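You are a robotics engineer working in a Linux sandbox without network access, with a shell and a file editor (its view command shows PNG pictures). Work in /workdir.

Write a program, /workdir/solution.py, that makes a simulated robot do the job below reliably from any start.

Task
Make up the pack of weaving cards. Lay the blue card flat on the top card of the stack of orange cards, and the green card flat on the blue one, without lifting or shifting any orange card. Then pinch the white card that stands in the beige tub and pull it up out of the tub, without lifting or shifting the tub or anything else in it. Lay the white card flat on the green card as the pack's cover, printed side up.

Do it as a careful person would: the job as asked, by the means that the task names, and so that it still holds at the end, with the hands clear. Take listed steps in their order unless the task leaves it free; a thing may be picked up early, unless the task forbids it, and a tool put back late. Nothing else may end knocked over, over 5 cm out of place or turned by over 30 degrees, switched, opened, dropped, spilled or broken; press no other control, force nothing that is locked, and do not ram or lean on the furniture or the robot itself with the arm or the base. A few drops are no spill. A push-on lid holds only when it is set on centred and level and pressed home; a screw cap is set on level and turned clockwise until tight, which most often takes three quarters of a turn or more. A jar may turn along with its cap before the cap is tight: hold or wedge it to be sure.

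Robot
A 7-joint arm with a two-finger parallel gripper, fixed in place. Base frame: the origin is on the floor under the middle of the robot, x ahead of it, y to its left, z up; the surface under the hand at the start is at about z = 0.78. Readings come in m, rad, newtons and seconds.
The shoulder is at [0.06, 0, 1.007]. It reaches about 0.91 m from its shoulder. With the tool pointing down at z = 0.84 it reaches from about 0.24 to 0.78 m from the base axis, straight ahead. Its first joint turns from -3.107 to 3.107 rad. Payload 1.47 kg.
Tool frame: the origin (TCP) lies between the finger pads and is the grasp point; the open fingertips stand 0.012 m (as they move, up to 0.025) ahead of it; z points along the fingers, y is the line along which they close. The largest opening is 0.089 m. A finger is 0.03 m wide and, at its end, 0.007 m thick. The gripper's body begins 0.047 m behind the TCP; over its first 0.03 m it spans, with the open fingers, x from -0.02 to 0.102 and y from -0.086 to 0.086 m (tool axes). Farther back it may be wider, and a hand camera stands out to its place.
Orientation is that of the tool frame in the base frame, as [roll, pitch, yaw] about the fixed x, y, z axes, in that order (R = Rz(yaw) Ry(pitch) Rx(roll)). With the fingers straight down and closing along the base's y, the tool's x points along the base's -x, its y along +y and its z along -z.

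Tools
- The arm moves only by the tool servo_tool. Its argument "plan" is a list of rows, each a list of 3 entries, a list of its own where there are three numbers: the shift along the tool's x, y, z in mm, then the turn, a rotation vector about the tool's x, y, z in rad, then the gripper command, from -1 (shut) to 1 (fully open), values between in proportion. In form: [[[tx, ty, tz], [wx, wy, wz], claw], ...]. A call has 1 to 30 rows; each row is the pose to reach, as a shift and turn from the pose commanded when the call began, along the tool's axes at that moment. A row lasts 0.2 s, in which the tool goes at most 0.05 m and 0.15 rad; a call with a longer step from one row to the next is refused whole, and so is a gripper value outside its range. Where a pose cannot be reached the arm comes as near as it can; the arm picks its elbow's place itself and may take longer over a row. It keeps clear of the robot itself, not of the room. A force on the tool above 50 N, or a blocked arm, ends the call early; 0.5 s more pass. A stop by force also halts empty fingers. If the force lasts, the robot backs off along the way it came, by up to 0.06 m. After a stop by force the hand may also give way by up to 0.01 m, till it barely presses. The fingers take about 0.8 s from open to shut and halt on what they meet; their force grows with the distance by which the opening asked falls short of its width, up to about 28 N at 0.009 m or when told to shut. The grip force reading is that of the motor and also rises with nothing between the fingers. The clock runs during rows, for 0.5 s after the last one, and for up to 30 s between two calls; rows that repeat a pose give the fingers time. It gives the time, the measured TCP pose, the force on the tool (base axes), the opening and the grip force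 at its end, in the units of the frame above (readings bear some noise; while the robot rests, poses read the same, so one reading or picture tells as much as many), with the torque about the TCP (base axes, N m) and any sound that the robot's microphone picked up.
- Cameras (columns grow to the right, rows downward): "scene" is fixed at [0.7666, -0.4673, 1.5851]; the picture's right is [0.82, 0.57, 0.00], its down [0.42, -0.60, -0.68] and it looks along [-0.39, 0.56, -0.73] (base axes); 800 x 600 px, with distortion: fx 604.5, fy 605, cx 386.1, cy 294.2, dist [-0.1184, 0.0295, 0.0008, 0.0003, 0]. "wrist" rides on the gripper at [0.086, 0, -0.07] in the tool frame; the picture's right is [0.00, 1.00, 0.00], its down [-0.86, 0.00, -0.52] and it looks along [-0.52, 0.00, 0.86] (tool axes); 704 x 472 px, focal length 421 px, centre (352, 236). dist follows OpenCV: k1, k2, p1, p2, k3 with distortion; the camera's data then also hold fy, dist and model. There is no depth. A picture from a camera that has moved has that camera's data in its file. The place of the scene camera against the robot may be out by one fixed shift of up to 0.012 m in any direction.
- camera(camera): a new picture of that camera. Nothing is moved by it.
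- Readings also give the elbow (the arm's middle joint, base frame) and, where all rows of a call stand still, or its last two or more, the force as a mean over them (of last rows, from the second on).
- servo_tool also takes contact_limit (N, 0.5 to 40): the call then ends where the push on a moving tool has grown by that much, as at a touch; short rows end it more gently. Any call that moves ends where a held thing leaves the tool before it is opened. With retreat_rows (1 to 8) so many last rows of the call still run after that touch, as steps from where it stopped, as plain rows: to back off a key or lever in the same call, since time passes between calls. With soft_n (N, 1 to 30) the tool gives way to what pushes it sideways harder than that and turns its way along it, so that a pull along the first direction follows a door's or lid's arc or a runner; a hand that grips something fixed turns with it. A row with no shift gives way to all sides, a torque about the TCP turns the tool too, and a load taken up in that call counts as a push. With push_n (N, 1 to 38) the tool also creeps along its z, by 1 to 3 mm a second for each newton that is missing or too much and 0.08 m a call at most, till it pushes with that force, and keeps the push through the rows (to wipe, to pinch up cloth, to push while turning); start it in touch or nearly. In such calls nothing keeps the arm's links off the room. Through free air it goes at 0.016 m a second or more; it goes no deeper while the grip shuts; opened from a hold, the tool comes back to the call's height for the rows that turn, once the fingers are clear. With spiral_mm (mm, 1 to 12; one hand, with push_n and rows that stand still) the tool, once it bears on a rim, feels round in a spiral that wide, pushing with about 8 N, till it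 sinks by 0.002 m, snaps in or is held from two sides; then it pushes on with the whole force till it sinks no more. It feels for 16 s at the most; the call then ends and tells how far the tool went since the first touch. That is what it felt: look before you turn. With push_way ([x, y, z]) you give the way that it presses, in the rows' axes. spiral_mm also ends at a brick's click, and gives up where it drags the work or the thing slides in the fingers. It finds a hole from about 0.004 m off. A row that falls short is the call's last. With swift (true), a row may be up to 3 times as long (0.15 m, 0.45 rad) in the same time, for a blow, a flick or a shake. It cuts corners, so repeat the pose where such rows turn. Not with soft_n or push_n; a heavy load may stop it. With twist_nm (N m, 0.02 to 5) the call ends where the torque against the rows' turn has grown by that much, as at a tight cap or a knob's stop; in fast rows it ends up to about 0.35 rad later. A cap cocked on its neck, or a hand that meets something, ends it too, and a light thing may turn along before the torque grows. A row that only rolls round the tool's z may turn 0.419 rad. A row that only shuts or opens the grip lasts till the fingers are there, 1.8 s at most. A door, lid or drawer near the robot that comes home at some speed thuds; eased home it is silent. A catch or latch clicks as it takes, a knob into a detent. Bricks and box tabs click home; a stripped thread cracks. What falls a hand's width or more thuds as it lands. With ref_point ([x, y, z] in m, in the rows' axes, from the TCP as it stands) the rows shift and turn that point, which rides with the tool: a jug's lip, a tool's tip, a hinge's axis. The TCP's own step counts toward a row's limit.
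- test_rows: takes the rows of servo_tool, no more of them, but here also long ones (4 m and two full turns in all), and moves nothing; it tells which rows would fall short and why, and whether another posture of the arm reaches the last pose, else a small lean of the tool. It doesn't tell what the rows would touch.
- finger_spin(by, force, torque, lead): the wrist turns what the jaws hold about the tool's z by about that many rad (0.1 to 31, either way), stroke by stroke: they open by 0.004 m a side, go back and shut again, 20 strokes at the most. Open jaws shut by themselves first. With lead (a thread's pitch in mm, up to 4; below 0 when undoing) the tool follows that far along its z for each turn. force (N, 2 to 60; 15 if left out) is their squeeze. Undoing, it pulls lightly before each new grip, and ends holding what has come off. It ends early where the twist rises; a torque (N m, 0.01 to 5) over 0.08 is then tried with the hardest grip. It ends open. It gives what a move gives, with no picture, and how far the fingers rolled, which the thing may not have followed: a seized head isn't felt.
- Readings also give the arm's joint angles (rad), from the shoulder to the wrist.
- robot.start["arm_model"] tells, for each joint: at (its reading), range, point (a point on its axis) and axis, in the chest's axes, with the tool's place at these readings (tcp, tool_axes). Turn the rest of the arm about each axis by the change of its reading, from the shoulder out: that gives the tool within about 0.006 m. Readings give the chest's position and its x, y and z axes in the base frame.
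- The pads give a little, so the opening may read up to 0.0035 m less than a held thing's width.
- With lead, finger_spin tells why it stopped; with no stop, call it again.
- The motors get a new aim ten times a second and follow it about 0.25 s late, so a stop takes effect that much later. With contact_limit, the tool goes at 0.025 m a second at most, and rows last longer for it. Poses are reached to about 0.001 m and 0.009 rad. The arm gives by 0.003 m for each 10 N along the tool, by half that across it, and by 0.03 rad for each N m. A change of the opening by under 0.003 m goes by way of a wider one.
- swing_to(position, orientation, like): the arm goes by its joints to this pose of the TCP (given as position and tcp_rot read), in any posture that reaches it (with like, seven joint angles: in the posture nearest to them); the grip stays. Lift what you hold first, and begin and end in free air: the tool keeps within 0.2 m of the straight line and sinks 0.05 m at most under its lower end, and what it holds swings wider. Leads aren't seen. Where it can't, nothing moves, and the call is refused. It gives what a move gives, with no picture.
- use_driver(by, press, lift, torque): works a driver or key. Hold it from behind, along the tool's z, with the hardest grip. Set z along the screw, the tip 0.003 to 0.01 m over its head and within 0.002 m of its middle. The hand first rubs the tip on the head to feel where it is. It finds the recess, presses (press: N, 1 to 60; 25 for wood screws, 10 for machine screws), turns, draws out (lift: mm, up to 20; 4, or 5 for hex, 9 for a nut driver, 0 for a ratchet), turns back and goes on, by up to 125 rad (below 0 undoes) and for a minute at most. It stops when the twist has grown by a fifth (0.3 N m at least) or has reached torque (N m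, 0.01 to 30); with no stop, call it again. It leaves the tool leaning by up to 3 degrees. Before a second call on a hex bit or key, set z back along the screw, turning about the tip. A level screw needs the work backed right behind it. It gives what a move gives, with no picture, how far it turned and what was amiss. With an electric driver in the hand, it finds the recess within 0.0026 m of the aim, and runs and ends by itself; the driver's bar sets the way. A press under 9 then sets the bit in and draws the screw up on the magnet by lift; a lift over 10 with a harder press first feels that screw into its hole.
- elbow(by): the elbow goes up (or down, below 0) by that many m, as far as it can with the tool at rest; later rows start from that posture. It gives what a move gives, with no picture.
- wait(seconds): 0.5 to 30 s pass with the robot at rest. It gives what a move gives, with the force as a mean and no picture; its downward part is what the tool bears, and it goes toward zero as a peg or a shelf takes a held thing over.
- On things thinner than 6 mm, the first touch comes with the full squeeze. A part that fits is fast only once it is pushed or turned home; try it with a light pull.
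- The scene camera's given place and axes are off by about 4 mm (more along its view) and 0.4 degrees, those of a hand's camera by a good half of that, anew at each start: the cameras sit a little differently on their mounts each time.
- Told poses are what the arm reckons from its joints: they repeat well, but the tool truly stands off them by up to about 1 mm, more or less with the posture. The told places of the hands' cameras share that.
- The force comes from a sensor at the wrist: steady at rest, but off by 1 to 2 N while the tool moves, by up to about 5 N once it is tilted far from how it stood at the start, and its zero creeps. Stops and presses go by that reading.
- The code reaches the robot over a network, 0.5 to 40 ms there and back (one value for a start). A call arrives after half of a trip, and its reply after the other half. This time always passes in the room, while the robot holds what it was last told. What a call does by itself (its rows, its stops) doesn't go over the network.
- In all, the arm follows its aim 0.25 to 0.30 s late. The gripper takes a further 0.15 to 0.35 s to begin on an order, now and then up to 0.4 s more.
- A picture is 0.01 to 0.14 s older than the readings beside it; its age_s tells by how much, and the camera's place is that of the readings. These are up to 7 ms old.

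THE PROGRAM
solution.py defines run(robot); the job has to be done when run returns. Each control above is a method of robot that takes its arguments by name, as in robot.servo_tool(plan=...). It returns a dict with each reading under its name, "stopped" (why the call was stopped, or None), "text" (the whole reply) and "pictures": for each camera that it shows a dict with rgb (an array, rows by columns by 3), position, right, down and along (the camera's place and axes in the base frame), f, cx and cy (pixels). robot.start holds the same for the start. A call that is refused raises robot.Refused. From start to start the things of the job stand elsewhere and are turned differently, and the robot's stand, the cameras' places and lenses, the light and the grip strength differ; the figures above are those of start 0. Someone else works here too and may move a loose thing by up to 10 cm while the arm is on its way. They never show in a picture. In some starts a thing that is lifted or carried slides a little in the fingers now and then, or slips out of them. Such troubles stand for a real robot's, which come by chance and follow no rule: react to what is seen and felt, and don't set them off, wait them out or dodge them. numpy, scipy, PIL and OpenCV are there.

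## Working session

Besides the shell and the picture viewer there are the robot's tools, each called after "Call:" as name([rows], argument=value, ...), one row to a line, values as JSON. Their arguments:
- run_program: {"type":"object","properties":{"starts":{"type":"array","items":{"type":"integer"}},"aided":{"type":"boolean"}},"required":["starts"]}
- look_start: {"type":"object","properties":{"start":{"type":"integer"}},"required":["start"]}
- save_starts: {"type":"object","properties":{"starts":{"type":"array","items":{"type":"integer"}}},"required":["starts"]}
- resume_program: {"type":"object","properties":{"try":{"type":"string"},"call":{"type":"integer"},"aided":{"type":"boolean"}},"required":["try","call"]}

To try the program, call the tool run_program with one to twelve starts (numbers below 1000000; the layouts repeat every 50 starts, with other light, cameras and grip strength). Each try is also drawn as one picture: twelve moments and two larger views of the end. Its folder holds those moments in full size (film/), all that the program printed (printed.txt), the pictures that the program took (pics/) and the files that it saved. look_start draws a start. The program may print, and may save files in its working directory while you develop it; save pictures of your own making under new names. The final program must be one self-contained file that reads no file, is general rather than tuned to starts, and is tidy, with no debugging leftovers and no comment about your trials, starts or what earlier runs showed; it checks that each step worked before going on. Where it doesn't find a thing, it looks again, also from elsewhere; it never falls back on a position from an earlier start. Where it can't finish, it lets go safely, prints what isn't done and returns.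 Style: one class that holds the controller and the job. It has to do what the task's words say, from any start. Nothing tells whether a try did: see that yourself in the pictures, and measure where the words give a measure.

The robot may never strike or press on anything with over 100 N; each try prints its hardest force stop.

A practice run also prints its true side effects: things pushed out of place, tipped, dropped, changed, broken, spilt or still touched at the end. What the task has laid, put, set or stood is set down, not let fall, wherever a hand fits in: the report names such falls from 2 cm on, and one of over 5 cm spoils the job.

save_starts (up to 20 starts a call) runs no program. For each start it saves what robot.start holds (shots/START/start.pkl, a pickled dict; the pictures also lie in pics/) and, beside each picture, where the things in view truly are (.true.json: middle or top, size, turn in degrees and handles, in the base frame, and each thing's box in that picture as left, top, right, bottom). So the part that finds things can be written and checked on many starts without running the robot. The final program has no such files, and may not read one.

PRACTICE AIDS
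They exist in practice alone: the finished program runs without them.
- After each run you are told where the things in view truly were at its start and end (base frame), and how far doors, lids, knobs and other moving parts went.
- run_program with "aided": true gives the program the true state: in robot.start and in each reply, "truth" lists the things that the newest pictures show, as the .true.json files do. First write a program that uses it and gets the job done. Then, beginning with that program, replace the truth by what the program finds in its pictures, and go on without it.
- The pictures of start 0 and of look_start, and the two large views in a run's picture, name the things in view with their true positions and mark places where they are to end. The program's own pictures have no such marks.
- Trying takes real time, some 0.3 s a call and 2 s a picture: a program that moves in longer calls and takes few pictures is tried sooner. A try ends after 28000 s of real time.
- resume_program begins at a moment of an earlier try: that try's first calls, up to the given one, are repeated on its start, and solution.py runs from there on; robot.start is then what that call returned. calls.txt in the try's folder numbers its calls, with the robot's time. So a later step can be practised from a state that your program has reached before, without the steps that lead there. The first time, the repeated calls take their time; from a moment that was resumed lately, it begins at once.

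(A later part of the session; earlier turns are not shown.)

```bash
cd /workdir; ls; ls dev; cat dev/build.sh; cat dev/vis.py
```

```text
dev
pics
runs
shots
solution.py
start0
__pycache__
a.png
build.sh
dat.py
data
exp1.py
exp2.py
exp3.py
h.py
job.py
job_018.py
kin.py
m0.png
m1.png
m2.png
mont.py
stats.py
sum.py
t_c.py
t_d.py
t_f2.py
t_fing.py
t_h.py
t_hh.py
t_hv.py
t_hw.py
t_l.py
t_m.py
t_r.py
t_sz.py
t_v.py
t_w.py
table.py
trace.py
vis.py
w0.png
cd /workdir/dev && cat vis.py job.py trace.py > ../solution.py && python3 -c "import ast;ast.parse(open('../solution.py').read())"
import cv2
import numpy as np
from scipy import ndimage, sparse
from scipy.optimize import least_squares
from scipy.sparse.csgraph import dijkstra
from scipy.spatial.transform import Rotation

# The things of the job (m).
CARD = (0.0584, 0.0612)
CARD_THICKNESS = 0.0008
COVER = (0.127, 0.0764)
COVER_RULE = 0.0188          # the red rule, from the cover's middle line
TUB_RADIUS = 0.0627
TUB_HEIGHT = 0.095
TUB_REACH = 0.075            # its radius with the white card's corners

# The gripper (m).
FULL_OPENING = 0.0887
FINGER_HALF_WIDTH = 0.016
SHOULDER_AHEAD = 0.06
WRIST_BEHIND = 0.27

# Heights over the table (m) and places to look from.
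TABLE_HEIGHT = 0.78          # roughly; the first touch tells it
CARRY_HEIGHT = 0.045
COVER_CARRY_HEIGHT = 0.075   # its far end clears the pack even if it droops
LOOK_HEIGHT = 0.12
SAFE_HEIGHT = 0.19
SWING_HEIGHT = 0.25
SURVEY_HEIGHT = 0.45
VIEWPOINTS = ((0.40, -0.22), (0.46, 0.10), (0.40, 0.44), (0.64, 0.26),
              (0.58, 0.50), (0.60, -0.08), (0.36, 0.24), (0.52, -0.36))

# Sliding, pinching and retrying.
STANCE = 0.02                # the opening while the fingertips press on a card
PRESS_FORCE = 9.0
TURNING_RUN = 0.08           # a card turns well only while it slides: m for each rad
CARD_INSET = 0.0075          # how far inside the edge an overhanging card's middle stays
COVER_INSET = 0.033
EDGE_GAP = 0.0015
CARD_LEAN = np.radians(38)
COVER_LEAN = np.radians(42)
GREATEST_LEAN = np.radians(50)
CARRY_DIP = np.radians(20)
SQUEEZE = 0.006
ATTEMPTS = 6


# ---------------------------------------------------------------- geometry

def pose(position=(0, 0, 0), heading=0.0, pitch=0.0, roll=0.0):
    """A 4 x 4 pose; a positive pitch dips its x axis."""
    result = np.eye(4)
    result[:3, :3] = Rotation.from_euler("ZYX", [heading, pitch, roll]).as_matrix()
    result[:3, 3] = position
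    return result


def apply(frame, points):
    return np.asarray(points, float) @ frame[:3, :3].T + frame[:3, 3]


def shifted(frame, by):
    return pose(by) @ frame


def heading_of(frame):
    return np.arctan2(-frame[0, 1], frame[1, 1])


def tilt_of(frame):
    return np.arccos(np.clip(frame[2, 2], -1, 1))


def wrap(angle, period=2 * np.pi):
    return (angle + period / 2) % period - period / 2


def unit(heading):
    return np.array([np.cos(heading), np.sin(heading), 0.0])


def size_of(name):
    return COVER if name == "white" else CARD


def tip_ahead(opening):
    """How far the linkage holds the fingertips ahead of the TCP."""
    return np.sqrt(0.055 ** 2 - (opening / 2 - 0.009) ** 2) - 0.030


def segment(start, end, outward, count):
    """Samples of a straight edge: rows of point, direction and outward side."""
    start, end = np.array(start, float), np.array(end, float)
    along = (end - start) / np.linalg.norm(end - start)
    return np.array([[point, along, outward] for point in np.linspace(start, end, count)])


def rectangle(size, corner, count=14):
    a, b = size[0] / 2, size[1] / 2
    return np.concatenate(
        [segment((s * a, corner - b, 0), (s * a, b - corner, 0), (s, 0, 0), count) for s in (1, -1)]
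        + [segment((corner - a, s * b, 0), (a - corner, s * b, 0), (0, s, 0), count) for s in (1, -1)])


def circle(radius, count=60):
    return np.array([[radius * unit(a), unit(a + np.pi / 2), unit(a)]
                     for a in np.linspace(0, 2 * np.pi, count, endpoint=False)])


def finger_outline(opening):
    """The fingertips' silhouette as the wrist camera sees it, in the tool frame."""
    half, tip, x = opening / 2, tip_ahead(opening), FINGER_HALF_WIDTH
    return np.concatenate([edge for s in (1, -1) for edge in (
        segment((x, s * (half + 0.003), tip - 0.00275), (x, s * (half + 0.006), tip - 0.00275), (0, 0, 1), 8),
        segment((x, s * (half + 0.00715), tip - 0.004), (x, s * (half + 0.00715), tip - 0.014), (0, s, 0), 8),
        segment((0.011, s * half, tip - 0.002), (-0.008, s * half, tip - 0.002), (0, 0, 1), 8))])


# ------------------------------------------------------------------ vision

def camera_pose(picture):
    result = np.eye(4)
    result[:3] = np.transpose([picture[key] for key in ("right", "down", "along", "position")])
    return result


def project(picture, points):
    """Pixels of points; those behind the camera or far aside come out off the picture."""
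    ray = np.asarray(points, float) - picture["position"]
    depth = np.maximum(ray @ picture["along"], 1e-3)
    x = np.clip(ray @ picture["right"] / depth, -2, 2)
    y = np.clip(ray @ picture["down"] / depth, -2, 2)
    if "dist" in picture:
        k1, k2, p1, p2, k3 = picture["dist"]
        r2 = x * x + y * y
        near = np.minimum(r2, 1.0)
        gain = 1 + near * (k1 + near * (k2 + near * k3))
        x, y = (x * gain + 2 * p1 * x * y + p2 * (r2 + 2 * x * x),
                y * gain + 2 * p2 * x * y + p1 * (r2 + 2 * y * y))
    return np.stack([picture["cx"] + picture["f"] * x,
                     picture["cy"] + picture.get("fy", picture["f"]) * y], -1)


def onto_plane(picture, pixels, height):
    matrix = np.array([[picture["f"], 0, picture["cx"]],
                       [0, picture.get("fy", picture["f"]), picture["cy"]], [0, 0, 1]])
    flat = cv2.undistortPoints(np.float64(pixels).reshape(-1, 1, 2), matrix, picture.get("dist"))[:, 0]
    rays = flat @ np.array([picture["right"], picture["down"]]) + picture["along"]
    return picture["position"] + rays * ((height - picture["position"][2]) / np.minimum(rays[:, 2:], -1e-3))


def sample(image, pixels):
    """The image's values at pixels of any array shape; 0 off the picture."""
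    grid = np.float32(pixels).reshape(-1, pixels.shape[-2], 2)
    values = cv2.remap(image, grid, None, cv2.INTER_LINEAR)
    return values.reshape(pixels.shape[:-1] + image.shape[2:])


def prepared(picture, tool=None, opening=0.0):
    """Adds float colours, their tints and a mask of what the fingers leave free."""
    colour = np.float32(picture["rgb"])
    smooth = cv2.GaussianBlur(colour, (0, 0), 1.2) + 4
    free = np.zeros(colour.shape[:2], np.float32)
    free[2:-2, 2:-2] = 1
    if tool is not None:
        half, tip = opening / 2, tip_ahead(opening)
        for s in (1, -1):
            corners = [(x, s * (half + y), tip + z) for x in (-0.018, 0.018)
                       for y, z in ((-0.001, 0.001), (0.009, 0.001), (-0.001, -0.055), (0.027, -0.055))]
            cv2.fillConvexPoly(free, cv2.convexHull(np.int32(project(picture, apply(tool, corners)))), 0)
    return dict(picture, colour=colour, free=free, light=smooth[..., 1],
                red=np.log(smooth[..., 0] / smooth[..., 1]), blue=np.log(smooth[..., 2] / smooth[..., 1]))


def colour_mask(picture, name):
    red, blue = picture["red"], picture["blue"]
    if name == "blue":
        mask = (blue - red > 0.06) & (red < -0.04)
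    elif name == "green":
        mask = (red < -0.03) & (red + blue < -0.36)
    elif name == "orange":
        mask = (red - blue > 0.78) & (blue < -0.48) & (red < 0.7)
    else:
        seen = (picture["free"] > 0) & (picture["light"] > 50)
        mask = red < max(np.median(red[seen]) - 0.07, 0.06)
        mask &= (red > -0.12) & (blue > -0.42) & (blue < 0.1)
    return np.uint8(mask & (picture["light"] > 40) & (picture["free"] > 0))


def edge_search(picture, frame, outline, reach, tint=None):
    """Looks across each sample of an outline for the step in colour.

    With a tint (a mask), only steps count that it reaches from inside.
    Returns the pixels found, the edge's normals there, the steps'
    heights and which samples are in view.
    """
    points, along, outward = outline[:, 0], outline[:, 1], outline[:, 2]
    pixels = project(picture, apply(frame, points))
    tangent = project(picture, apply(frame, points + 1e-4 * along)) - pixels
    tangent /= np.linalg.norm(tangent, axis=1, keepdims=True) + 1e-9
    normal = tangent[:, ::-1] * [1, -1]
    normal *= np.sign(np.sum(normal * (project(picture, apply(frame, points + 1e-4 * outward)) - pixels), 1))[:, None]
    offsets = np.arange(-reach - 3, reach + 3.1, 0.5)
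    across = pixels[:, None] + offsets[:, None] * normal[:, None]
    profile = np.mean([sample(picture["colour"], across + k * tangent[:, None]) for k in range(-3, 4)], 0)
    blur = 2.0 + reach / 6
    step = 2.5 * blur * np.linalg.norm(ndimage.gaussian_filter1d(profile, blur, axis=1, order=1), axis=2)
    free = ndimage.minimum_filter1d(sample(picture["free"], across), 9, axis=1) > 0.5
    crest = step * free * (step == ndimage.maximum_filter1d(step, 3, axis=1))
    weight = 1 - 0.4 * (offsets / reach) ** 2
    if tint is not None:
        inside = sample(tint, across - 3 * normal[:, None]) > 0
        crest *= np.cumsum(~inside, 1) < 3
        weight = weight * np.exp(-(np.cumsum(np.maximum(crest - 8, 0), 1) - np.maximum(crest - 8, 0)) / 20)
    peak = 6 + np.argmax((crest * weight)[:, 6:-6], 1)
    rows = np.arange(len(peak))
    low, top, high = (step[rows, peak + k] for k in (-1, 0, 1))
    fine = np.clip((high - low) / np.maximum(2 * (2 * top - low - high), 1e-6), -1, 1)
    found = pixels + (offsets[peak] + 0.5 * fine)[:, None] * normal
    return found, normal, crest[rows, peak], free[:, len(offsets) // 2]


FLAT = (0.05, 0.05, 0, 0, 0, 1)
LEVEL = (0.05, 0.05, 0.02, 0, 0, 1)
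ANY = (0.03, 0.03, 0.03, 0.5, 0.5, 0.5)
PINCHED = (0.005, 0.001, 0.003, 0.02, 0.08, 0.02)


def fit_outline(pictures, frame, outline, freedom, reaches, tint=None):
    """Moves a frame until its outline lies on the edges in the pictures.

    freedom holds how far it may plausibly shift along, and turn about, its
    own axes. Returns the frame and the share of the visible outline that
    then lies on an edge.
    """
    freedom = np.array(freedom, float)

    def moved(change):
        step = pose(change[:3] * freedom[:3])
        step[:3, :3] = Rotation.from_rotvec(change[3:] * freedom[3:]).as_matrix()
        return frame @ step

    def misfit(change):
        points = apply(moved(change), outline[:, 0])
        return np.concatenate([np.sum((project(picture, points) - found) * normal, 1)[seen & (step > 5)]
                               for picture, (found, normal, step, seen) in zip(pictures, edges)])

    def soft(change):
        error = misfit(change) / scale
        return np.r_[np.sign(error) * np.sqrt(np.log1p(error ** 2)), change]

    change = np.zeros(6)
    for reach in reaches:
        edges = [edge_search(picture, moved(change), outline, reach, tint) for picture in pictures]
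        scale = reach / 4
        change = least_squares(soft, change, diff_step=None, max_nfev=25).x
    visible = sum(seen.sum() for *_, seen in edges)
    return moved(change), np.sum(np.abs(misfit(change)) < 1.0) / max(visible, 0.5 * len(outline))


def best_fit(picture, guesses, outline, freedom, reach, tint=None):
    """Fits an outline from the most promising of many guesses; returns the best (frame, quality)."""
    def promise(frame):
        *_, step, seen = edge_search(picture, frame, outline, reach, tint)
        return np.sum(np.log1p(step) * seen) / max(seen.sum(), 0.5 * len(outline))

    fits = [fit_outline([picture], frame, outline, freedom, (1.5 * reach, reach / 2 + 2, 3, 2), tint)
            for frame in sorted(guesses, key=promise, reverse=True)[:8]]
    return max(fits, key=lambda fit: fit[1])


def best_of(sightings, least):
    """The frame of the best (frame, quality) pair, if it is good enough."""
    frame, quality = max(sightings, key=lambda sighting: sighting[1], default=(None, 0))
    return frame if quality >= least else None


def patch(frame, size, count=9):
    """A grid of points on a rectangle."""
    a, b = np.meshgrid(*(np.linspace(-side / 2, side / 2, count) for side in size), indexing="ij")
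    return apply(frame, np.stack([a, b, 0 * a], -1))


def share(picture, mask, points):
    """The share of the points in view that lie on the mask, and the share in view."""
    pixels = project(picture, points)
    seen = sample(picture["free"], pixels) > 0.5
    return (sample(mask, pixels)[seen] > 0).sum() / max(seen.sum(), 1), seen.mean()


def fit_card(picture, name, guess, freedom):
    """The card near a guess, either way round, and how well it fits, from 0 to 1."""
    size, mask = size_of(name), colour_mask(picture, name)
    turns = (0,) if name == "white" else (0, np.pi / 2)
    reach = np.clip(0.006 * picture["f"] / np.linalg.norm(guess[:3, 3] - picture["position"]), 6, 20)
    fits = [fit_outline([picture], guess @ pose(heading=turn), rectangle(size, 0.007), freedom,
                        (reach, reach / 2, 3, 2), mask if name in ("blue", "green") else None) for turn in turns]
    frame, quality = max(fits, key=lambda fit: fit[1])
    inside, in_view = share(picture, mask, patch(frame, np.subtract(size, 0.012)))
    return frame, quality * inside * min(1.0, in_view / 0.75)


def find_cards(picture, name, height, freedom=FLAT):
    """Every patch of a card's colour and about its size, as (frame, quality)."""
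    size = size_of(name)
    mask = cv2.morphologyEx(colour_mask(picture, name), cv2.MORPH_OPEN, np.ones((5, 5), np.uint8))
    found = []
    for contour in cv2.findContours(mask, cv2.RETR_EXTERNAL, cv2.CHAIN_APPROX_NONE)[0]:
        rim = np.float32(onto_plane(picture, contour, height)[:, :2])
        if 0.2 < cv2.contourArea(rim * 1000) / 1e6 / np.prod(size) < 1.6:
            middle, sides, angle = cv2.minAreaRect(rim * 1000)
            if max(sides) / 1000 < 1.4 * max(size):
                heading = np.radians(angle) + (np.pi / 2 if sides[0] < sides[1] else 0)
                guess = pose((middle[0] / 1000, middle[1] / 1000, height), heading)
                found.append(fit_card(picture, name, guess, freedom))
    return found


def find_edge(pictures, guess, reach, length, turn, cell):
    """The table's edge near a guess, whose x axis points onto the table.

    Lines on the floor shift between viewpoints; only the edge stays put.
    """
    across = np.arange(-reach - 8 * cell, reach + 8.5 * cell, cell)
    along = np.arange(-length, length, 2 * cell)
    a, b = np.meshgrid(across, along, indexing="ij")
    best = (0.0, guess)
    for heading in np.arange(-turn, turn + 1e-9, cell / length):
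        frame = guess @ pose(heading=heading)
        points = apply(frame, np.stack([a, b, 0 * a], -1))
        scores = []
        for picture in pictures:
            pixels = project(picture, points)
            seen = cv2.erode(sample(picture["free"], pixels), np.ones((9, 25))) > 0.5
            step = ndimage.gaussian_filter1d(cv2.blur(sample(picture["colour"], pixels), (25, 1)), 1.2, 0, 1)
            step = np.linalg.norm(step, axis=2)
            scores.append(np.log((np.sum(np.log1p(step) * seen, 1) + 15) / (seen.sum(1) + 30)))
        score = np.exp(np.mean(scores, 0))
        peak = 8 + np.argmax(score[8:-8])
        if score[peak] > best[0]:
            low, top, high = score[peak - 1:peak + 2]
            fine = np.clip((high - low) / max(2 * (2 * top - low - high), 1e-6), -1, 1)
            best = (top, frame @ pose((across[peak] + fine * cell, 0, 0)), top / np.median(score))
    return best[1], best[2]


def find_tubs(picture, height):
    """Pale rings of the tub's size at the height of its rim, as (frame, quality)."""
    cell = 0.002
    middle = onto_plane(picture, [picture["cx"], picture["cy"]], height)[0]
    points = patch(pose(middle), (400 * cell, 400 * cell), 401)
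    pixels = project(picture, points)
    light = cv2.GaussianBlur(sample(picture["light"], pixels), (0, 0), 0.8)
    slope = np.array(np.gradient(light))
    slope /= np.linalg.norm(slope, axis=0) + 2
    offset = np.mgrid[-35:36, -35:36] * cell
    radius = np.linalg.norm(offset, axis=0) + 1e-9
    ring, disc = np.exp(-((radius - TUB_RADIUS) / cell) ** 2), np.float32(radius < TUB_RADIUS)
    score = sum(cv2.filter2D(slope[i] * slope[j], -1, ring * offset[i] * offset[j] / radius ** 2 / ring.sum())
                for i in (0, 1) for j in (0, 1))
    mask = colour_mask(picture, "white")
    score *= cv2.filter2D(np.float32(sample(mask, pixels)), -1, disc / disc.sum())
    peaks = np.argwhere((score == ndimage.maximum_filter(score, 21)) & (score > max(0.1, 0.6 * score.max())))
    return [fit_outline([picture], pose(points[i, j]), circle(TUB_RADIUS), FLAT, (5, 3, 2)) for i, j in peaks]


def find_standing_cover(picture, tub):
    """The white card leaning on the rim of the tub; its x axis runs down to its foot."""
    chord = np.sqrt((TUB_RADIUS - 0.0045) ** 2 - (COVER[1] / 2) ** 2)
    guesses = [pose(tub[:3, 3] - chord * unit(heading), heading, pitch)
               @ pose(((TUB_HEIGHT - 0.01) / np.sin(pitch) - COVER[0] / 2, 0, 0))
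               for heading in np.radians(np.arange(0, 360, 5)) for pitch in np.radians([48, 54, 60, 66])]
    return best_fit(picture, guesses, rectangle(COVER, 0.003), ANY, 5)


def refit_standing_cover(picture, cover):
    """The standing white card in a close picture of its face."""
    guesses = [cover @ pose((along - COVER[0] / 2, 0, out), 0, pitch) @ pose((COVER[0] / 2, 0, 0))
               for along in np.arange(-0.012, 0.013, 0.004) for out in (-0.006, 0, 0.006)
               for pitch in np.radians([-6, 0, 6])]
    return best_fit(picture, guesses, rectangle(COVER, 0.003), (0.01, 0.01, 0.01, 0.05, 0.1, 0.05), 10)


def find_held_card(picture, name, card, size):
    """The card in the fingers, where it may have slid out and drooped."""
    outline, tint = rectangle(size, 0.007), None if name == "white" else colour_mask(picture, name)
    unmoved = fit_outline([picture], card, outline, PINCHED, (8, 4, 3, 2), tint)
    if unmoved[1] > 0.95:
        return unmoved
    guesses = [card @ pose((along - size[0] / 2, 0, -down), 0, pitch) @ pose((size[0] / 2, 0, 0))
               for along in np.arange(-0.004, 0.021, 0.004) for down in (-0.004, 0, 0.004, 0.008)
               for pitch in np.radians(np.arange(-10, 41, 5))]
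    slid = best_fit(picture, guesses, outline, PINCHED, 10, tint)
    return slid if slid[1] > unmoved[1] + 0.12 else unmoved


def shows_print(picture, cover):
    """Whether the white card's red rule is on the side in view."""
    along, across = np.meshgrid(np.linspace(-0.05, 0.02, 30), np.arange(-0.033, 0.033, 0.00025), indexing="ij")
    profile = sample(picture["colour"], project(picture, apply(cover, np.stack([along, across, 0 * along], -1))))
    redness = np.log(profile[..., 0].mean(0) + 4) - np.log(profile[..., 1].mean(0) + 4)
    redness -= ndimage.median_filter(redness, 25)
    return redness[np.abs(np.abs(across[0]) - COVER_RULE) < 0.003].max() > 0.03


def bare_wood(picture, points):
    """Which points of the table's plane have the colour that most of the picture has."""
    pixels = project(picture, points)
    seen = sample(picture["free"], pixels) > 0.5
    tints = np.stack([sample(cv2.GaussianBlur(layer, (0, 0), 2.5), pixels)
                      for layer in (picture["red"], picture["blue"], np.log(picture["light"]))], -1)
    return seen & np.all(np.abs(tints - np.median(tints[seen], 0)) < (0.085, 0.11, 0.6), -1)


# ---------------------------------------------------------------- planning

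CELL = 0.01
GRID = np.stack(np.meshgrid(np.arange(0.1, 0.95, CELL), np.arange(-0.7, 0.8, CELL), indexing="ij"), -1)


def distance_from(point):
    return np.linalg.norm(GRID - point[:2], axis=-1)


def crowding(distance, wanted):
    """A cost that grows steeply where a distance is less than wanted."""
    return (np.maximum(wanted - distance, 0) / 0.01) ** 2


def cheapest_route(start, cost, end_cost):
    """The points of the grid's cheapest way from start to wherever it is cheapest to end."""
    index = np.arange(cost.size).reshape(cost.shape)
    tails, heads, weights = [], [], []
    for i, j in ((1, 0), (0, 1), (1, 1), (1, -1), (2, 1), (2, -1), (1, 2), (1, -2)):
        tail, head = index[2:-2, 2:-2].ravel(), np.roll(index, (-i, -j), (0, 1))[2:-2, 2:-2].ravel()
        tails.append(tail)
        heads.append(head)
        weights.append(np.hypot(i, j) * CELL * (cost.flat[tail] + cost.flat[head]) / 2)
    graph = sparse.csr_matrix((np.concatenate(weights), (np.concatenate(tails), np.concatenate(heads))),
                              (cost.size, cost.size))
    total, before = dijkstra(graph, False, np.argmin(distance_from(start)), return_predecessors=True)
    cells = [np.argmin(total + end_cost.ravel())]
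    while before[cells[-1]] >= 0:
        cells.append(before[cells[-1]])
    return GRID.reshape(-1, 2)[cells[::-1]]


def resampled(points, step, limit=np.inf):
    """Evenly spaced points along a polyline, from its start and for limit at most."""
    reached = np.r_[0, np.cumsum(np.linalg.norm(np.diff(points, axis=0), axis=1))]
    length = min(reached[-1], limit)
    stations = np.linspace(0, length, max(int(np.ceil(length / step - 1e-6)), 1) + 1)
    return np.stack([np.interp(stations, reached, column) for column in np.transpose(points)], -1)
```

```bash
cd /workdir; cat dev/job.py; cat dev/trace.py
```

```text
# ----------------------------------------------------------- the hand's poses

DOWN = pose(roll=np.pi)


def hand(position, heading=0.0, lean=0.0):
    """The tool pointing down and leaning to a heading, with the camera on that side."""
    return pose(position, heading, -lean) @ DOWN


def hand_heading(tool):
    return heading_of(tool @ DOWN)


def bearing(position):
    """The direction of a place from the shoulder."""
    return np.arctan2(position[1], position[0] - SHOULDER_AHEAD)


def twist_of(tool):
    """How far the wrist is turned from having the camera on its far side."""
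    return wrap(hand_heading(tool) - bearing(tool[:3, 3]))


def pinch_pose(card, along, lean, opening, deeper=0.0):
    """The tool whose fingertips cross a card's plane at its sides, along from its middle."""
    return card @ hand((along, 0, 0), 0, lean) @ pose((-deeper, 0, -tip_ahead(opening)))


def lowest_fingertip(tool, opening, short=0.0):
    return apply(tool, [(x, y, tip_ahead(opening) - short) for y in (-opening / 2, opening / 2)
                        for x in (-FINGER_HALF_WIDTH, FINGER_HALF_WIDTH)])[:, 2].min()


def squared(card, heading, period):
    """The same card with its frame turned to lie nearest a heading, and its size in that frame."""
    frame, size = card
    turns = int(round((wrap(heading - heading_of(frame)) - wrap(heading - heading_of(frame), period)) / (np.pi / 2)))
    return frame @ pose(heading=turns * np.pi / 2), size[::-1] if turns % 2 else size


class Setback(Exception):
    """A step has not worked; the card is to be found again."""


class Stuck(Exception):
    """The job cannot go on."""


class PackMaker:
    """Controls the arm and makes up the pack."""

    def __init__(self, robot):
        self.robot = robot
        self.read(robot.start)
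        self.asked = FULL_OPENING
        self.camera_told = np.linalg.inv(self.tool) @ camera_pose(robot.start["pictures"]["wrist"])
        self.camera_true = None
        self.table = TABLE_HEIGHT
        self.touched = False
        self.edge = self.tub = self.pack = self.clearance = None
        self.loose = {}
        self.held = None

    # ------------------------------------------------------------ controller

    def read(self, reply):
        self.tool = pose(reply["position"], *reply["tcp_rot"][::-1])
        self.opening = reply["grip_width"]
        self.force = np.array(reply["contact_force"])
        self.joints = reply["joint angles"]
        return reply

    def send(self, poses, **options):
        """Runs through tool poses, a row each; returns why it stopped early, if it did."""
        claw = float(np.clip(2 * self.asked / FULL_OPENING - 1, -1, 1))
        origin = self.tool
        for first in range(0, len(poses), 30):
            steps = [np.linalg.inv(origin) @ goal for goal in poses[first:first + 30]]
            plan = [[(1000 * step[:3, 3]).tolist(), Rotation.from_matrix(step[:3, :3]).as_rotvec().tolist(), claw]
                    for step in steps]
            reply = self.read(self.robot.servo_tool(plan=plan, **options))
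            if reply["stopped"]:
                return reply["stopped"]
            origin = origin @ steps[-1]
        return None

    def between(self, start, end, step):
        """Poses from start to end that don't take the wrist through its stop."""
        first, last = hand_heading(start), hand_heading(end)
        turn = wrap(last - first)
        if abs(turn) > 0.5:
            twist = wrap(twist_of(start) + self.joints[6]) - self.joints[6]
            turn = twist_of(end) - twist + bearing(end[:3, 3]) - bearing(start[:3, 3])
        lean = [Rotation.from_matrix((pose(heading=-h) @ tool)[:3, :3]) for h, tool in ((first, start), (last, end))]
        change = (lean[0].inv() * lean[1]).as_rotvec()
        shift = end[:3, 3] - start[:3, 3]
        count = max(np.linalg.norm(shift) / step, (abs(turn) + np.linalg.norm(change)) / 0.13, 1)
        poses = []
        for part in np.linspace(0, 1, int(np.ceil(count)) + 1)[1:]:
            goal = pose(start[:3, 3] + part * shift, first + part * turn)
            goal[:3, :3] = goal[:3, :3] @ (lean[0] * Rotation.from_rotvec(part * change)).as_matrix()
            poses.append(goal)
        return poses

    def move(self, *goals, step=0.04, opening=None):
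        """Moves through free air, and makes sure that it has arrived."""
        if opening is not None:
            self.asked = opening
        poses = []
        for goal in goals:
            poses += self.between(poses[-1] if poses else self.tool, goal, step)
        stopped = self.send(poses)
        if stopped and "left the tool" in stopped:
            if self.held is not None:
                raise Setback("the card has left the fingers")
            stopped = self.send(self.between(self.tool, goals[-1], step))
        miss = np.linalg.inv(goals[-1]) @ self.tool
        if stopped or np.linalg.norm(miss[:3, 3]) > 0.008 or Rotation.from_matrix(miss[:3, :3]).magnitude() > 0.08:
            raise Setback(f"the hand has not arrived ({stopped or 'out of reach'})")

    def feel(self, goal, limit=4.0):
        """Moves gently; returns whether something was touched on the way."""
        return self.send(self.between(self.tool, goal, 0.004), contact_limit=limit) is not None

    def grip(self, opening):
        self.asked = opening
        self.send([self.tool] * 3)

    def raised(self, tool, height):
        """The pose lifted, if need be, to a height over the table."""
        return shifted(tool, (0, 0, max(self.table + height - tool[2, 3], 0)))

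    def travel(self, goal, opening=None):
        """Moves to a pose by a way that passes over everything on the table."""
        near = np.linalg.norm((goal - self.tool)[:2, 3]) < 0.04
        height = LOOK_HEIGHT if near else SAFE_HEIGHT
        if self.tool[2, 3] < self.table + 0.06:
            self.move(self.raised(self.tool, 0.07))
        try:
            self.move(self.raised(self.tool, height), self.raised(goal, height), opening=opening)
        except Setback:
            self.swing(goal)
        self.move(goal)

    def swing(self, goal):
        """Goes high over a pose in the plain posture: elbow up, and the wrist free to turn both ways."""
        goal = self.raised(goal, SWING_HEIGHT)
        if self.tool[2, 3] < self.table + SWING_HEIGHT - 0.04:
            self.send(self.between(self.tool, self.raised(self.tool, SWING_HEIGHT), 0.04))
        plain = [float(bearing(goal[:3, 3])), 0, 0, 2, 0, 1, float(-twist_of(goal))]
        try:
            self.read(self.robot.swing_to(position=goal[:3, 3].tolist(), like=plain,
                                          orientation=Rotation.from_matrix(goal[:3, :3]).as_euler("xyz").tolist()))
        except self.robot.Refused as refusal:
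            raise Setback(f"the hand cannot get there ({refusal})") from refusal

    def look(self):
        """A wrist picture, with the camera's place corrected by where it sees the fingers."""
        picture = self.robot.camera(camera="wrist")["pictures"]["wrist"]
        tool = camera_pose(picture) @ np.linalg.inv(self.camera_told)
        if self.camera_true is None:
            seeming, quality = fit_outline([prepared(picture)], tool, finger_outline(self.opening),
                                           (0.005, 0.005, 0.005, 0.004, 0.004, 0.004), (24, 12, 5, 3, 2))
            if quality > 0.8:
                self.camera_true = np.linalg.inv(seeming) @ camera_pose(picture)
        camera = tool @ (self.camera_told if self.camera_true is None else self.camera_true)
        picture = dict(picture, **dict(zip(("right", "down", "along", "position"), camera[:3].T)))
        return prepared(picture, tool, self.opening)

    def viewpoint(self, place, height, heading=0.0):
        """The pose that aims the camera at a place on the table, as steeply as the arm has room for."""
        upright = np.arctan2(-self.camera_told[0, 2], self.camera_told[2, 2])
        for lean in np.linspace(upright, 0, 11):
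            tool = hand((0, 0, 0), heading, lean)
            camera = tool @ self.camera_told
            tool[:3, 3] = np.r_[place[:2], self.table] + camera[:3, 2] * height / camera[2, 2] - camera[:3, 3]
            wrist = apply(tool, (0, 0, -WRIST_BEHIND))
            if np.hypot(wrist[0] - SHOULDER_AHEAD, wrist[1]) > 0.3:
                break
        return tool

    def look_down(self, place, height, heading=0.0):
        self.travel(self.viewpoint(place, height, heading), FULL_OPENING)
        return self.look()

    # --------------------------------------------------------- finding things

    def survey(self):
        """Finds the table's edge, the cards, the stack, the tub and the bare parts of the table."""
        pictures, seen = [], {name: [] for name in ("blue", "green", "orange", "tub")}
        for count, spot in enumerate(VIEWPOINTS, 1):
            pictures.append(self.look_down(spot, SURVEY_HEIGHT))
            for name in ("blue", "green"):
                seen[name] += find_cards(pictures[-1], name, self.table + CARD_THICKNESS)
            seen["orange"] += find_cards(pictures[-1], "orange", self.table + 0.01)
            seen["tub"] += find_tubs(pictures[-1], self.table + TUB_HEIGHT)
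            found = {name: best_of(sightings, 0.6) for name, sightings in seen.items()}
            if count >= 4 and all(frame is not None for frame in found.values()):
                break
        else:
            raise Stuck("not found: " + ", ".join(name for name, frame in found.items() if frame is None))
        self.tub, self.pack = found.pop("tub"), found.pop("orange")
        self.loose = found
        self.edge, contrast = find_edge(pictures, pose((0.28, 0.1, self.table)), 0.15, 0.6, 0.05, 0.0015)
        if contrast < 1.5:
            raise Stuck("the table's edge was not found")
        points = np.dstack([GRID, np.full(GRID.shape[:2], self.table)])
        bare = np.any([bare_wood(picture, points) for picture in pictures], 0)
        bare |= (self.inset(points) < 0.015) | (distance_from(self.tub[:3, 3]) < 0.11)
        for card in self.loose.values():
            bare |= distance_from(card[:3, 3]) < 0.05
        self.clearance = CELL * ndimage.distance_transform_edt(bare)

    def inset(self, points):
        """How far points lie inside the table's edge."""
        return (points - self.edge[:3, 3]) @ self.edge[:3, 0]

    def measure_edge(self, pictures, place):
        """Refines the table's edge beside a place."""
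        guess = shifted(self.edge, self.edge[:3, 1] * ((place - self.edge[:3, 3]) @ self.edge[:3, 1]))
        guess[2, 3] = self.table
        edge, contrast = find_edge(pictures, guess, 0.005, 0.13, 0.007, 0.0004)
        if contrast > 1.5:
            self.edge = edge

    def measure_pack(self, name):
        """Looks closely at the pack; returns the card of this colour on it, if there is one."""
        heading = heading_of(self.pack)
        height = 0.24 if name == "white" else 0.18
        picture = self.look_down(self.pack[:3, 3] - 0.02 * unit(heading), height, heading)
        if name == "white":
            card, quality = fit_outline([picture], self.pack, rectangle(COVER, 0.003), LEVEL, (20, 10, 5, 3, 2))
            trace("white on pack q %.2f" % quality, shows_print(picture, card))
            return (card if quality > 0.6 else None), picture
        sightings = [(card, quality) for card, quality in find_cards(picture, name, self.pack[2, 3], LEVEL)
                     if np.linalg.norm((card - self.pack)[:3, 3]) < 0.03]
        return best_of(sightings, 0.65), picture

    def inspect(self, name, near):
        """Looks closely at a loose card, with the hand placed for pressing on it."""
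        for _ in range(3):
            place = np.r_[near[:2, 3], self.table + (0.2 if name == "white" else LOOK_HEIGHT)]
            goal = hand(place, self.pressing_heading(place[None], 0.0))
            if np.linalg.norm((goal - self.tool)[:3, 3]) > 0.02:
                beside_tub = np.linalg.norm((near - self.tub)[:2, 3]) < 0.11
                self.travel(self.raised(goal, SAFE_HEIGHT) if beside_tub else goal, STANCE)
            picture = self.look()
            sightings = find_cards(picture, name, self.table + CARD_THICKNESS)
            card, near = best_of(sightings, 0.7), best_of(sightings, 0.12)
            if card is not None:
                self.loose[name] = card
                return picture
            if near is None:
                break
        return None

    def locate(self, name):
        """Finds a loose card where it was last seen, or else anywhere on the table."""
        picture = self.inspect(name, self.loose[name])
        if picture is not None:
            return picture
        last = self.loose[name][:2, 3]
        for spot in [np.clip(last, (0.38, -0.4), (0.68, 0.55))] + list(VIEWPOINTS):
            hint = best_of(find_cards(self.look_down(spot, SURVEY_HEIGHT), name, self.table), 0.4)
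            picture = None if hint is None else self.inspect(name, hint)
            if picture is not None:
                return picture
        raise Stuck(f"the {name} card is nowhere to be seen")

    def locate_tub(self):
        """Finds the tub where it was last seen, or else anywhere; returns a picture from over it."""
        for spot in [None, self.tub[:2, 3], *VIEWPOINTS]:
            hint = self.tub if spot is None else best_of(
                find_tubs(self.look_down(spot, SURVEY_HEIGHT), self.table + TUB_HEIGHT), 0.55)
            for _ in range(2 if hint is not None else 0):
                picture = self.look_down(hint[:3, 3], 0.32)
                tub = best_of(find_tubs(picture, self.table + TUB_HEIGHT), 0.6)
                if tub is None:
                    break
                centred, self.tub, hint = np.linalg.norm((tub - hint)[:2, 3]) < 0.025, tub, tub
                if centred:
                    return picture
        raise Stuck("the tub is nowhere to be seen")

    # ------------------------------------------- sliding a card to the edge

    def pressing_heading(self, places, turn):
        """The heading for a stroke that keeps the hand off the tub, the robot and its wrist stop."""
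        places = places[:, :2]

        def cost(heading):
            headings = heading + np.linspace(0, turn, len(places))
            ahead = np.stack([np.cos(headings), np.sin(headings)], -1)
            to_tub = self.tub[:2, 3] - places
            x, y = np.sum(to_tub * ahead, 1), to_tub[:, 1] * ahead[:, 0] - to_tub[:, 0] * ahead[:, 1]
            gap = np.hypot(x - np.clip(x, -0.04, 0.105), np.maximum(np.abs(y) - 0.06, 0)).min() - TUB_REACH
            twist = np.abs(wrap(headings - bearing(places.T))).max()
            camera = np.linalg.norm(places + 0.1 * ahead - (SHOULDER_AHEAD, 0), axis=1).min()
            return (crowding(gap, 0.035) + crowding(camera, 0.19) + 100 * (twist > 2.7)
                    + 0.3 * twist ** 2 + 0.3 * abs(wrap(heading - hand_heading(self.tool))))

        return min(hand_heading(self.tool) + np.radians(np.arange(0, 360, 10)), key=cost)
< truncated lines 306-319 >
...p.abs(GRID[..., 1]), 0.32) + 3 * crowding(-np.abs(GRID[..., 1]), -0.6))
        end_cost = 0.05 * berth + 0.3 * distance_from(self.pack[:3, 3]) + 1e6 * (np.abs(inset - 0.04) > 0.0051)
        return cheapest_route(card, cost, end_cost)

    def press(self, place, heading):
        """Sets the fingertips on a card, and takes the table's height from that touch."""
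        level = self.table + CARD_THICKNESS + tip_ahead(STANCE)
        hover = hand((*place, level + (0.004 if self.touched else 0.015)), heading)
        self.move(self.raised(hover, LOOK_HEIGHT), shifted(hover, (0, 0, 0.015)), opening=STANCE)
        if self.feel(hover) and self.touched:
            raise Setback("something stands in the fingers' way")
        for _ in range(3):
            if self.send([self.tool] * 8, push_n=PRESS_FORCE):
                break
            if self.force[2] > PRESS_FORCE / 2:
                if not self.touched:
                    self.table = self.tool[2, 3] - tip_ahead(self.opening) - CARD_THICKNESS
                    self.touched = True
                return
        raise Setback("the fingers have found no hold on the card")

    def stroke(self, places, turn, grasp):
        """Slides and turns a card under the fingertips, which press on it grasp off its middle."""
        heading = self.pressing_heading(places + grasp, turn)
        self.press(places[0] + grasp, heading)
        start = self.tool
        poses = []
        for place, angle in zip(places[1:], np.linspace(0, turn, len(places))[1:]):
            poses.append(pose((*place, 0), angle) @ pose((*-places[0], 0)) @ start)
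        self.send(poses, push_n=PRESS_FORCE)
        self.send(self.between(self.tool, shifted(self.tool, (0, 0, 0.008)), 0.002))
        self.move(self.raised(self.tool, LOOK_HEIGHT))

    def slide_to_edge(self, name):
        """Slides a card until it lies square to the table's edge and overhangs it."""
        period = np.pi if name == "white" else np.pi / 2
        wanted = COVER_INSET if name == "white" else CARD_INSET
        for _ in range(24):
            picture = self.locate(name)
            middle = self.loose[name][:3, 3]
            if self.inset(middle) < 0.06 and abs(middle[1]) > 0.27:
                self.measure_edge([picture], middle)
            inset, inward = self.inset(middle), self.edge[:2, 0]
            skew = wrap(heading_of(self.edge) - heading_of(self.loose[name]), period)
            route = self.route_to_edge(name)
            in_berth = inset < 0.06 and abs((route[-1] - middle[:2]) @ self.edge[:2, 1]) < 0.025
            trace(name, "at", middle, "inset %.1f skew %.1f" % (inset * 1000, np.degrees(skew)), "berth", route[-1], "table %.4f" % self.table)
            if in_berth and abs(skew) < np.radians(3) and abs(inset - wanted) < 0.0025:
                return
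            route = np.array([middle[:2]] if in_berth else [middle[:2], *route[2:-1], route[-1]])
            end = route[-1] + inward * (wanted - self.inset(np.r_[route[-1], self.table]))
            length = np.linalg.norm(np.diff([*route, end], axis=0), axis=1).sum()
            spare = abs(skew) * TURNING_RUN - length
            if abs(skew) > np.radians(2) and spare > 0:
                route = np.array([*route, route[-1] + inward * (spare / 2 + 0.003)])
            places = resampled([*route, end], 0.004, 0.12)
            run = np.linalg.norm(np.diff(places, axis=0), axis=1).sum()
            turn = np.clip(skew / 0.85, -run / TURNING_RUN, run / TURNING_RUN)
            self.stroke(places, turn, 0.008 * inward * (self.inset(np.r_[places[-1], self.table]) < 0.03))
        raise Setback("the card does not come to the edge")

    # ------------------------------------------------------- picking and laying

    def pinch(self, name, card, size):
        """Closes on a card's two sides, and makes sure that it is between the fingers."""
        self.grip(size[1] - SQUEEZE)
        trace("pinch %.4f of %.4f" % (self.opening, size[1]), self.force)
        if abs(self.opening - size[1]) > 0.0035:
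            raise Setback(f"the fingers have missed the {name} card")
        self.held = (np.linalg.inv(self.tool) @ card, size)

    def holding(self):
        return self.held is not None and self.opening > self.held[1][1] - 0.0045

    def check_hold(self, name):
        """Sees how the card sits in the fingers; returns the picture."""
        seat, size = self.held
        picture = self.look()
        if not self.holding():
            raise Setback("it is not in the fingers")
        card, quality = find_held_card(picture, name, self.tool @ seat, size)
        d = np.linalg.inv(self.tool @ seat) @ card
        trace("hold", d[:3, 3] * 1000, np.degrees(Rotation.from_matrix(d[:3, :3]).as_rotvec()), "q %.2f w %.4f" % (quality, self.opening))
        if quality < 0.65:
            raise Setback("its place in the fingers is unclear")
        self.held = (np.linalg.inv(self.tool) @ card, size)
        return picture

    def holding_at(self, card):
        """The tool pose that puts the held card into this frame."""
        return card @ np.linalg.inv(self.held[0])

    def take_from_edge(self, name):
        period = np.pi if name == "white" else np.pi / 2
        card, size = squared((self.loose[name], size_of(name)), heading_of(self.edge), period)
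        opening = min(size[1] + 0.016, FULL_OPENING)
        beside = apply(card, [(0, s * (opening / 2 + 0.008), 0) for s in (1, -1)])
        goal = pinch_pose(card, -self.inset(beside).max() - EDGE_GAP, CARD_LEAN, size[1], 0.004)
        self.swing(goal)
        self.travel(self.raised(goal, LOOK_HEIGHT), opening)
        self.move(shifted(goal, (0, 0, 0.05)))
        seen, quality = fit_card(self.look(), name, self.loose[name], FLAT)
        trace("before pinch", (seen - card)[:3, 3] * 1000, "q %.2f" % quality)
        if quality < 0.6 or np.linalg.norm((seen - card)[:2, 3]) > 0.004:
            raise Setback(f"the {name} card has moved")
        goal = shifted(goal, card[:3, 1] * ((seen - card)[:3, 3] @ card[:3, 1]))
        self.move(shifted(goal, (0, 0, 0.018)))
        if self.feel(goal):
            raise Setback("the fingers have met the table")
        self.pinch(name, card, size)
        self.move(shifted(self.tool, (0, 0, 0.018)), step=0.005)
        inside = shifted(card, 0.04 * self.edge[:3, 0] + (0, 0, CARRY_HEIGHT))
        self.move(self.holding_at(inside), step=0.015)

    def take_from_tub(self):
        picture = self.locate_tub()
        card, quality = find_standing_cover(picture, self.tub)
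        trace("cover", card[:3, 3], np.degrees([heading_of(card), tilt_of(card)]), "q %.2f" % quality, shows_print(picture, card))
        if quality < 0.6:
            raise Setback("the white card is not to be seen in the tub")

        def grasp(frame):
            for depth in np.arange(0.024, 0.006, -0.001):
                goal = pinch_pose(frame, depth - COVER[0] / 2, COVER_LEAN, COVER[1])
                if lowest_fingertip(goal, COVER[1]) > self.table + TUB_HEIGHT + 0.0025:
                    return goal
            raise Setback("too little of the white card stands over the rim")

        self.swing(grasp(card))
        for _ in range(3):
            self.travel(shifted(grasp(card), (0, 0, 0.045)), FULL_OPENING)
            picture = self.look()
            seen, quality = refit_standing_cover(picture, card)
            trace("cover close", (seen - card)[:3, 3] * 1000, "q %.2f" % quality, np.degrees(tilt_of(seen)), shows_print(picture, seen))
            if quality < 0.75 or not shows_print(picture, seen):
                raise Setback("its printed side is not to be seen in the tub")
            settled, card = np.linalg.norm((grasp(seen) - grasp(card))[:3, 3]) < 0.005, seen
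            if settled:
                break
        self.move(shifted(grasp(card), (0, 0, 0.025)))
        if self.feel(grasp(card), 3.0):
            raise Setback("the fingers have met the tub")
        self.pinch("white", card, COVER)
        self.move(shifted(self.tool, (0, 0, 0.02)), step=0.005)
        self.move(shifted(self.tool, (0, 0, 0.095)), step=0.015)

    def carry(self, name):
        """Brings the held card over the pack: low, clear of the tub, and over as little clutter as may be."""
        heading = heading_of(self.pack)
        height = COVER_CARRY_HEIGHT if name == "white" else CARRY_HEIGHT
        start = (self.tool @ self.held[0])[:3, 3]
        high = start[2] > self.table + TUB_HEIGHT
        behind, room = self.tub[:3, 3] + 0.04 * unit(heading), 0.2
        aside = np.abs((GRID - self.pack[:2, 3]) @ self.pack[:2, 1])
        cost = 1 + np.clip((0.07 - self.clearance) / 0.03, 0, 1) * (1 + aside / 0.02)
        if not high:
            cost += 3 * crowding(distance_from(behind), room)
        route = cheapest_route(start, cost, 1e3 * distance_from(self.pack[:3, 3]))
        places = resampled([start[:2], *route[2:-2], self.pack[:2, 3]], 0.024)[1:]
        # Where the hand lines up with the arm, a dip keeps the wrist bent so that it doesn't flip.
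        dips = CARRY_DIP * np.interp(heading - bearing(places.T), (-0.15, -0.03, 0.15, 0.35), (0, 1, 1, 0))
        goals = [self.holding_at(pose((*place, self.table + height), heading, dip * (name != "white")))
                 for place, dip in zip(places, dips)]
        if high:
            blocked = np.flatnonzero(np.linalg.norm(places[:-1] - behind[:2], axis=1) < room)
            goals = goals[blocked[-1] + 1 if len(blocked) else 0:]
            goals.insert(0, self.raised(goals[0], self.tool[2, 3] - self.table))
        self.move(*goals, step=0.03)
        self.check_hold(name)

    def laying_pose(self):
        """The tool that rests the held card's front on the pack, with the hand clear of the pack."""
        straddles = self.held[1][1] > max(CARD) + 0.01
        floor = self.table + 0.004 if straddles else self.pack[2, 3] + 0.0005
        for dip in np.radians(np.arange(0, 12.1 if straddles else 18.1, 0.5)):
            card = self.pack @ pose((CARD[0] / 2, 0, CARD_THICKNESS + 0.0007), 0, dip) @ pose((-CARD[0] / 2, 0, 0))
            goal = self.holding_at(card)
            lacking = floor - lowest_fingertip(goal, self.opening, 0 if straddles else 0.002)
            if lacking < 0 and tilt_of(goal @ DOWN) < GREATEST_LEAN:
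                break
        trace("dip %.1f lacking %.1f" % (np.degrees(dip), lacking * 1000))
        return shifted(goal, (0, 0, max(lacking, 0)))

    def set_down(self, name):
        self.move(shifted(self.laying_pose(), (0, 0, 0.012)), step=0.02)
        self.check_hold(name)
        goal = self.laying_pose()
        touched = self.feel(goal, 2.5)
        trace("down", touched, (self.tool - goal)[:3, 3] * 1000, self.force, self.joints)
        self.release(name)

    def release(self, name):
        """Opens the fingers, notes where the card is likely to lie, and draws the hand up."""
        seat, size = self.held
        card = self.tool @ seat
        self.loose[name] = pose((*card[:2, 3], self.table + CARD_THICKNESS), heading_of(card))
        self.held = None
        self.grip(min(size[1] + 0.014, FULL_OPENING))
        self.send(self.between(self.tool, shifted(self.tool, (0, 0, 0.025)), 0.008))

    def recover(self, name):
        """Frees the hand after a setback; a card that it still holds is taken up for a new approach."""
        if self.held is not None and not self.holding():
            self.release(name)
        self.send(self.between(self.tool, self.raised(self.tool, SAFE_HEIGHT), 0.02))
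        if self.held is not None:
            self.swing(hand(self.pack[:3, 3] - 0.2 * self.pack[:3, 0], heading_of(self.pack), CARD_LEAN / 2))

    def fetch(self, name):
        if name in self.loose:
            self.slide_to_edge(name)
            self.take_from_edge(name)
        else:
            self.take_from_tub()

    def lay(self, name):
        """Puts one card on the pack, finding it again as often as it gets away."""
        for attempt in range(ATTEMPTS):
            try:
                if attempt:
                    self.recover(name)
                if self.held is None:
                    self.fetch(name)
                self.check_hold(name)
                self.carry(name)
                self.set_down(name)
                card, picture = self.measure_pack(name)
                if card is None:
                    raise Setback("it is not on the pack")
                trace("laid", (card - self.pack)[:3, 3] * 1000, np.degrees(wrap(heading_of(card) - heading_of(self.pack), np.pi / 2)))
                self.pack = shifted(self.pack, (0, 0, CARD_THICKNESS))
                self.loose.pop(name, None)
                return
            except Setback as setback:
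                print(f"{name} card: {setback}")
        raise Stuck(f"the {name} card could not be laid")

    def run(self):
        self.swing(self.viewpoint(VIEWPOINTS[0], SURVEY_HEIGHT))
        self.survey()
        self.pack = squared((self.pack, CARD), bearing(self.pack[:3, 3]) / 2, np.pi / 2)[0]
        stack, _ = self.measure_pack("orange")
        if stack is None:
            raise Stuck("the orange stack was not found")
        self.pack = squared((stack, CARD), heading_of(self.pack), np.pi / 2)[0]
        trace("edge", self.edge[:3, 3], "tub", self.tub[:3, 3], "pack", self.pack[:3, 3], np.degrees(heading_of(self.pack)))
        for name in ("blue", "green", "white"):
            self.lay(name)
        self.move(self.raised(self.tool, SAFE_HEIGHT))


def run(robot):
    try:
        PackMaker(robot).run()
    except (Stuck, Setback) as e:
        print("stuck", e)


np.set_printoptions(precision=3, suppress=True, linewidth=200)
_T = [0]
def trace(*a):
    with open("trace.txt", "a") as f: print("%.0f" % _T[0], *a, file=f)
_read = PackMaker.read
def _r(self, reply):
    _T[0] = reply["time_s"]
    if reply.get("stopped") or "out of reach" in reply.get("text", ""): trace("STOP", (reply.get("stopped") or "")[8:62], reply["position"], reply["contact_force"], reply["joint angles"], [l for l in reply["text"].split("\n") if "reach" in l])
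    with open("joints.txt", "a") as f: builtins.print("%.1f" % _T[0], reply["position"], reply["joint angles"], reply["elbow"], reply["contact_force"], reply["grip_width"], reply["finger_force"], file=f)
    return _read(self, reply)
PackMaker.read = _r
import builtins
def print(*a, **k):
    builtins.print(*a, **k)
    if "file" not in k: trace("PRINT", *a)
import pickle
_look = PackMaker.look
_L = []
def _l(self):
    p = _look(self)
    _L.append(dict({k: v for k, v in p.items() if k in ("position", "right", "down", "along", "f", "cx", "cy")}, tool=self.tool, opening=self.opening, held=self.held, t=_T[0], table=self.table, pack=self.pack, edge=self.edge, tub=self.tub, loose=dict(self.loose)))
    pickle.dump(_L, open("looks.pkl", "wb"))
    trace("   look", len(_L) - 1) if 0 else None
    return p
PackMaker.look = _l
```

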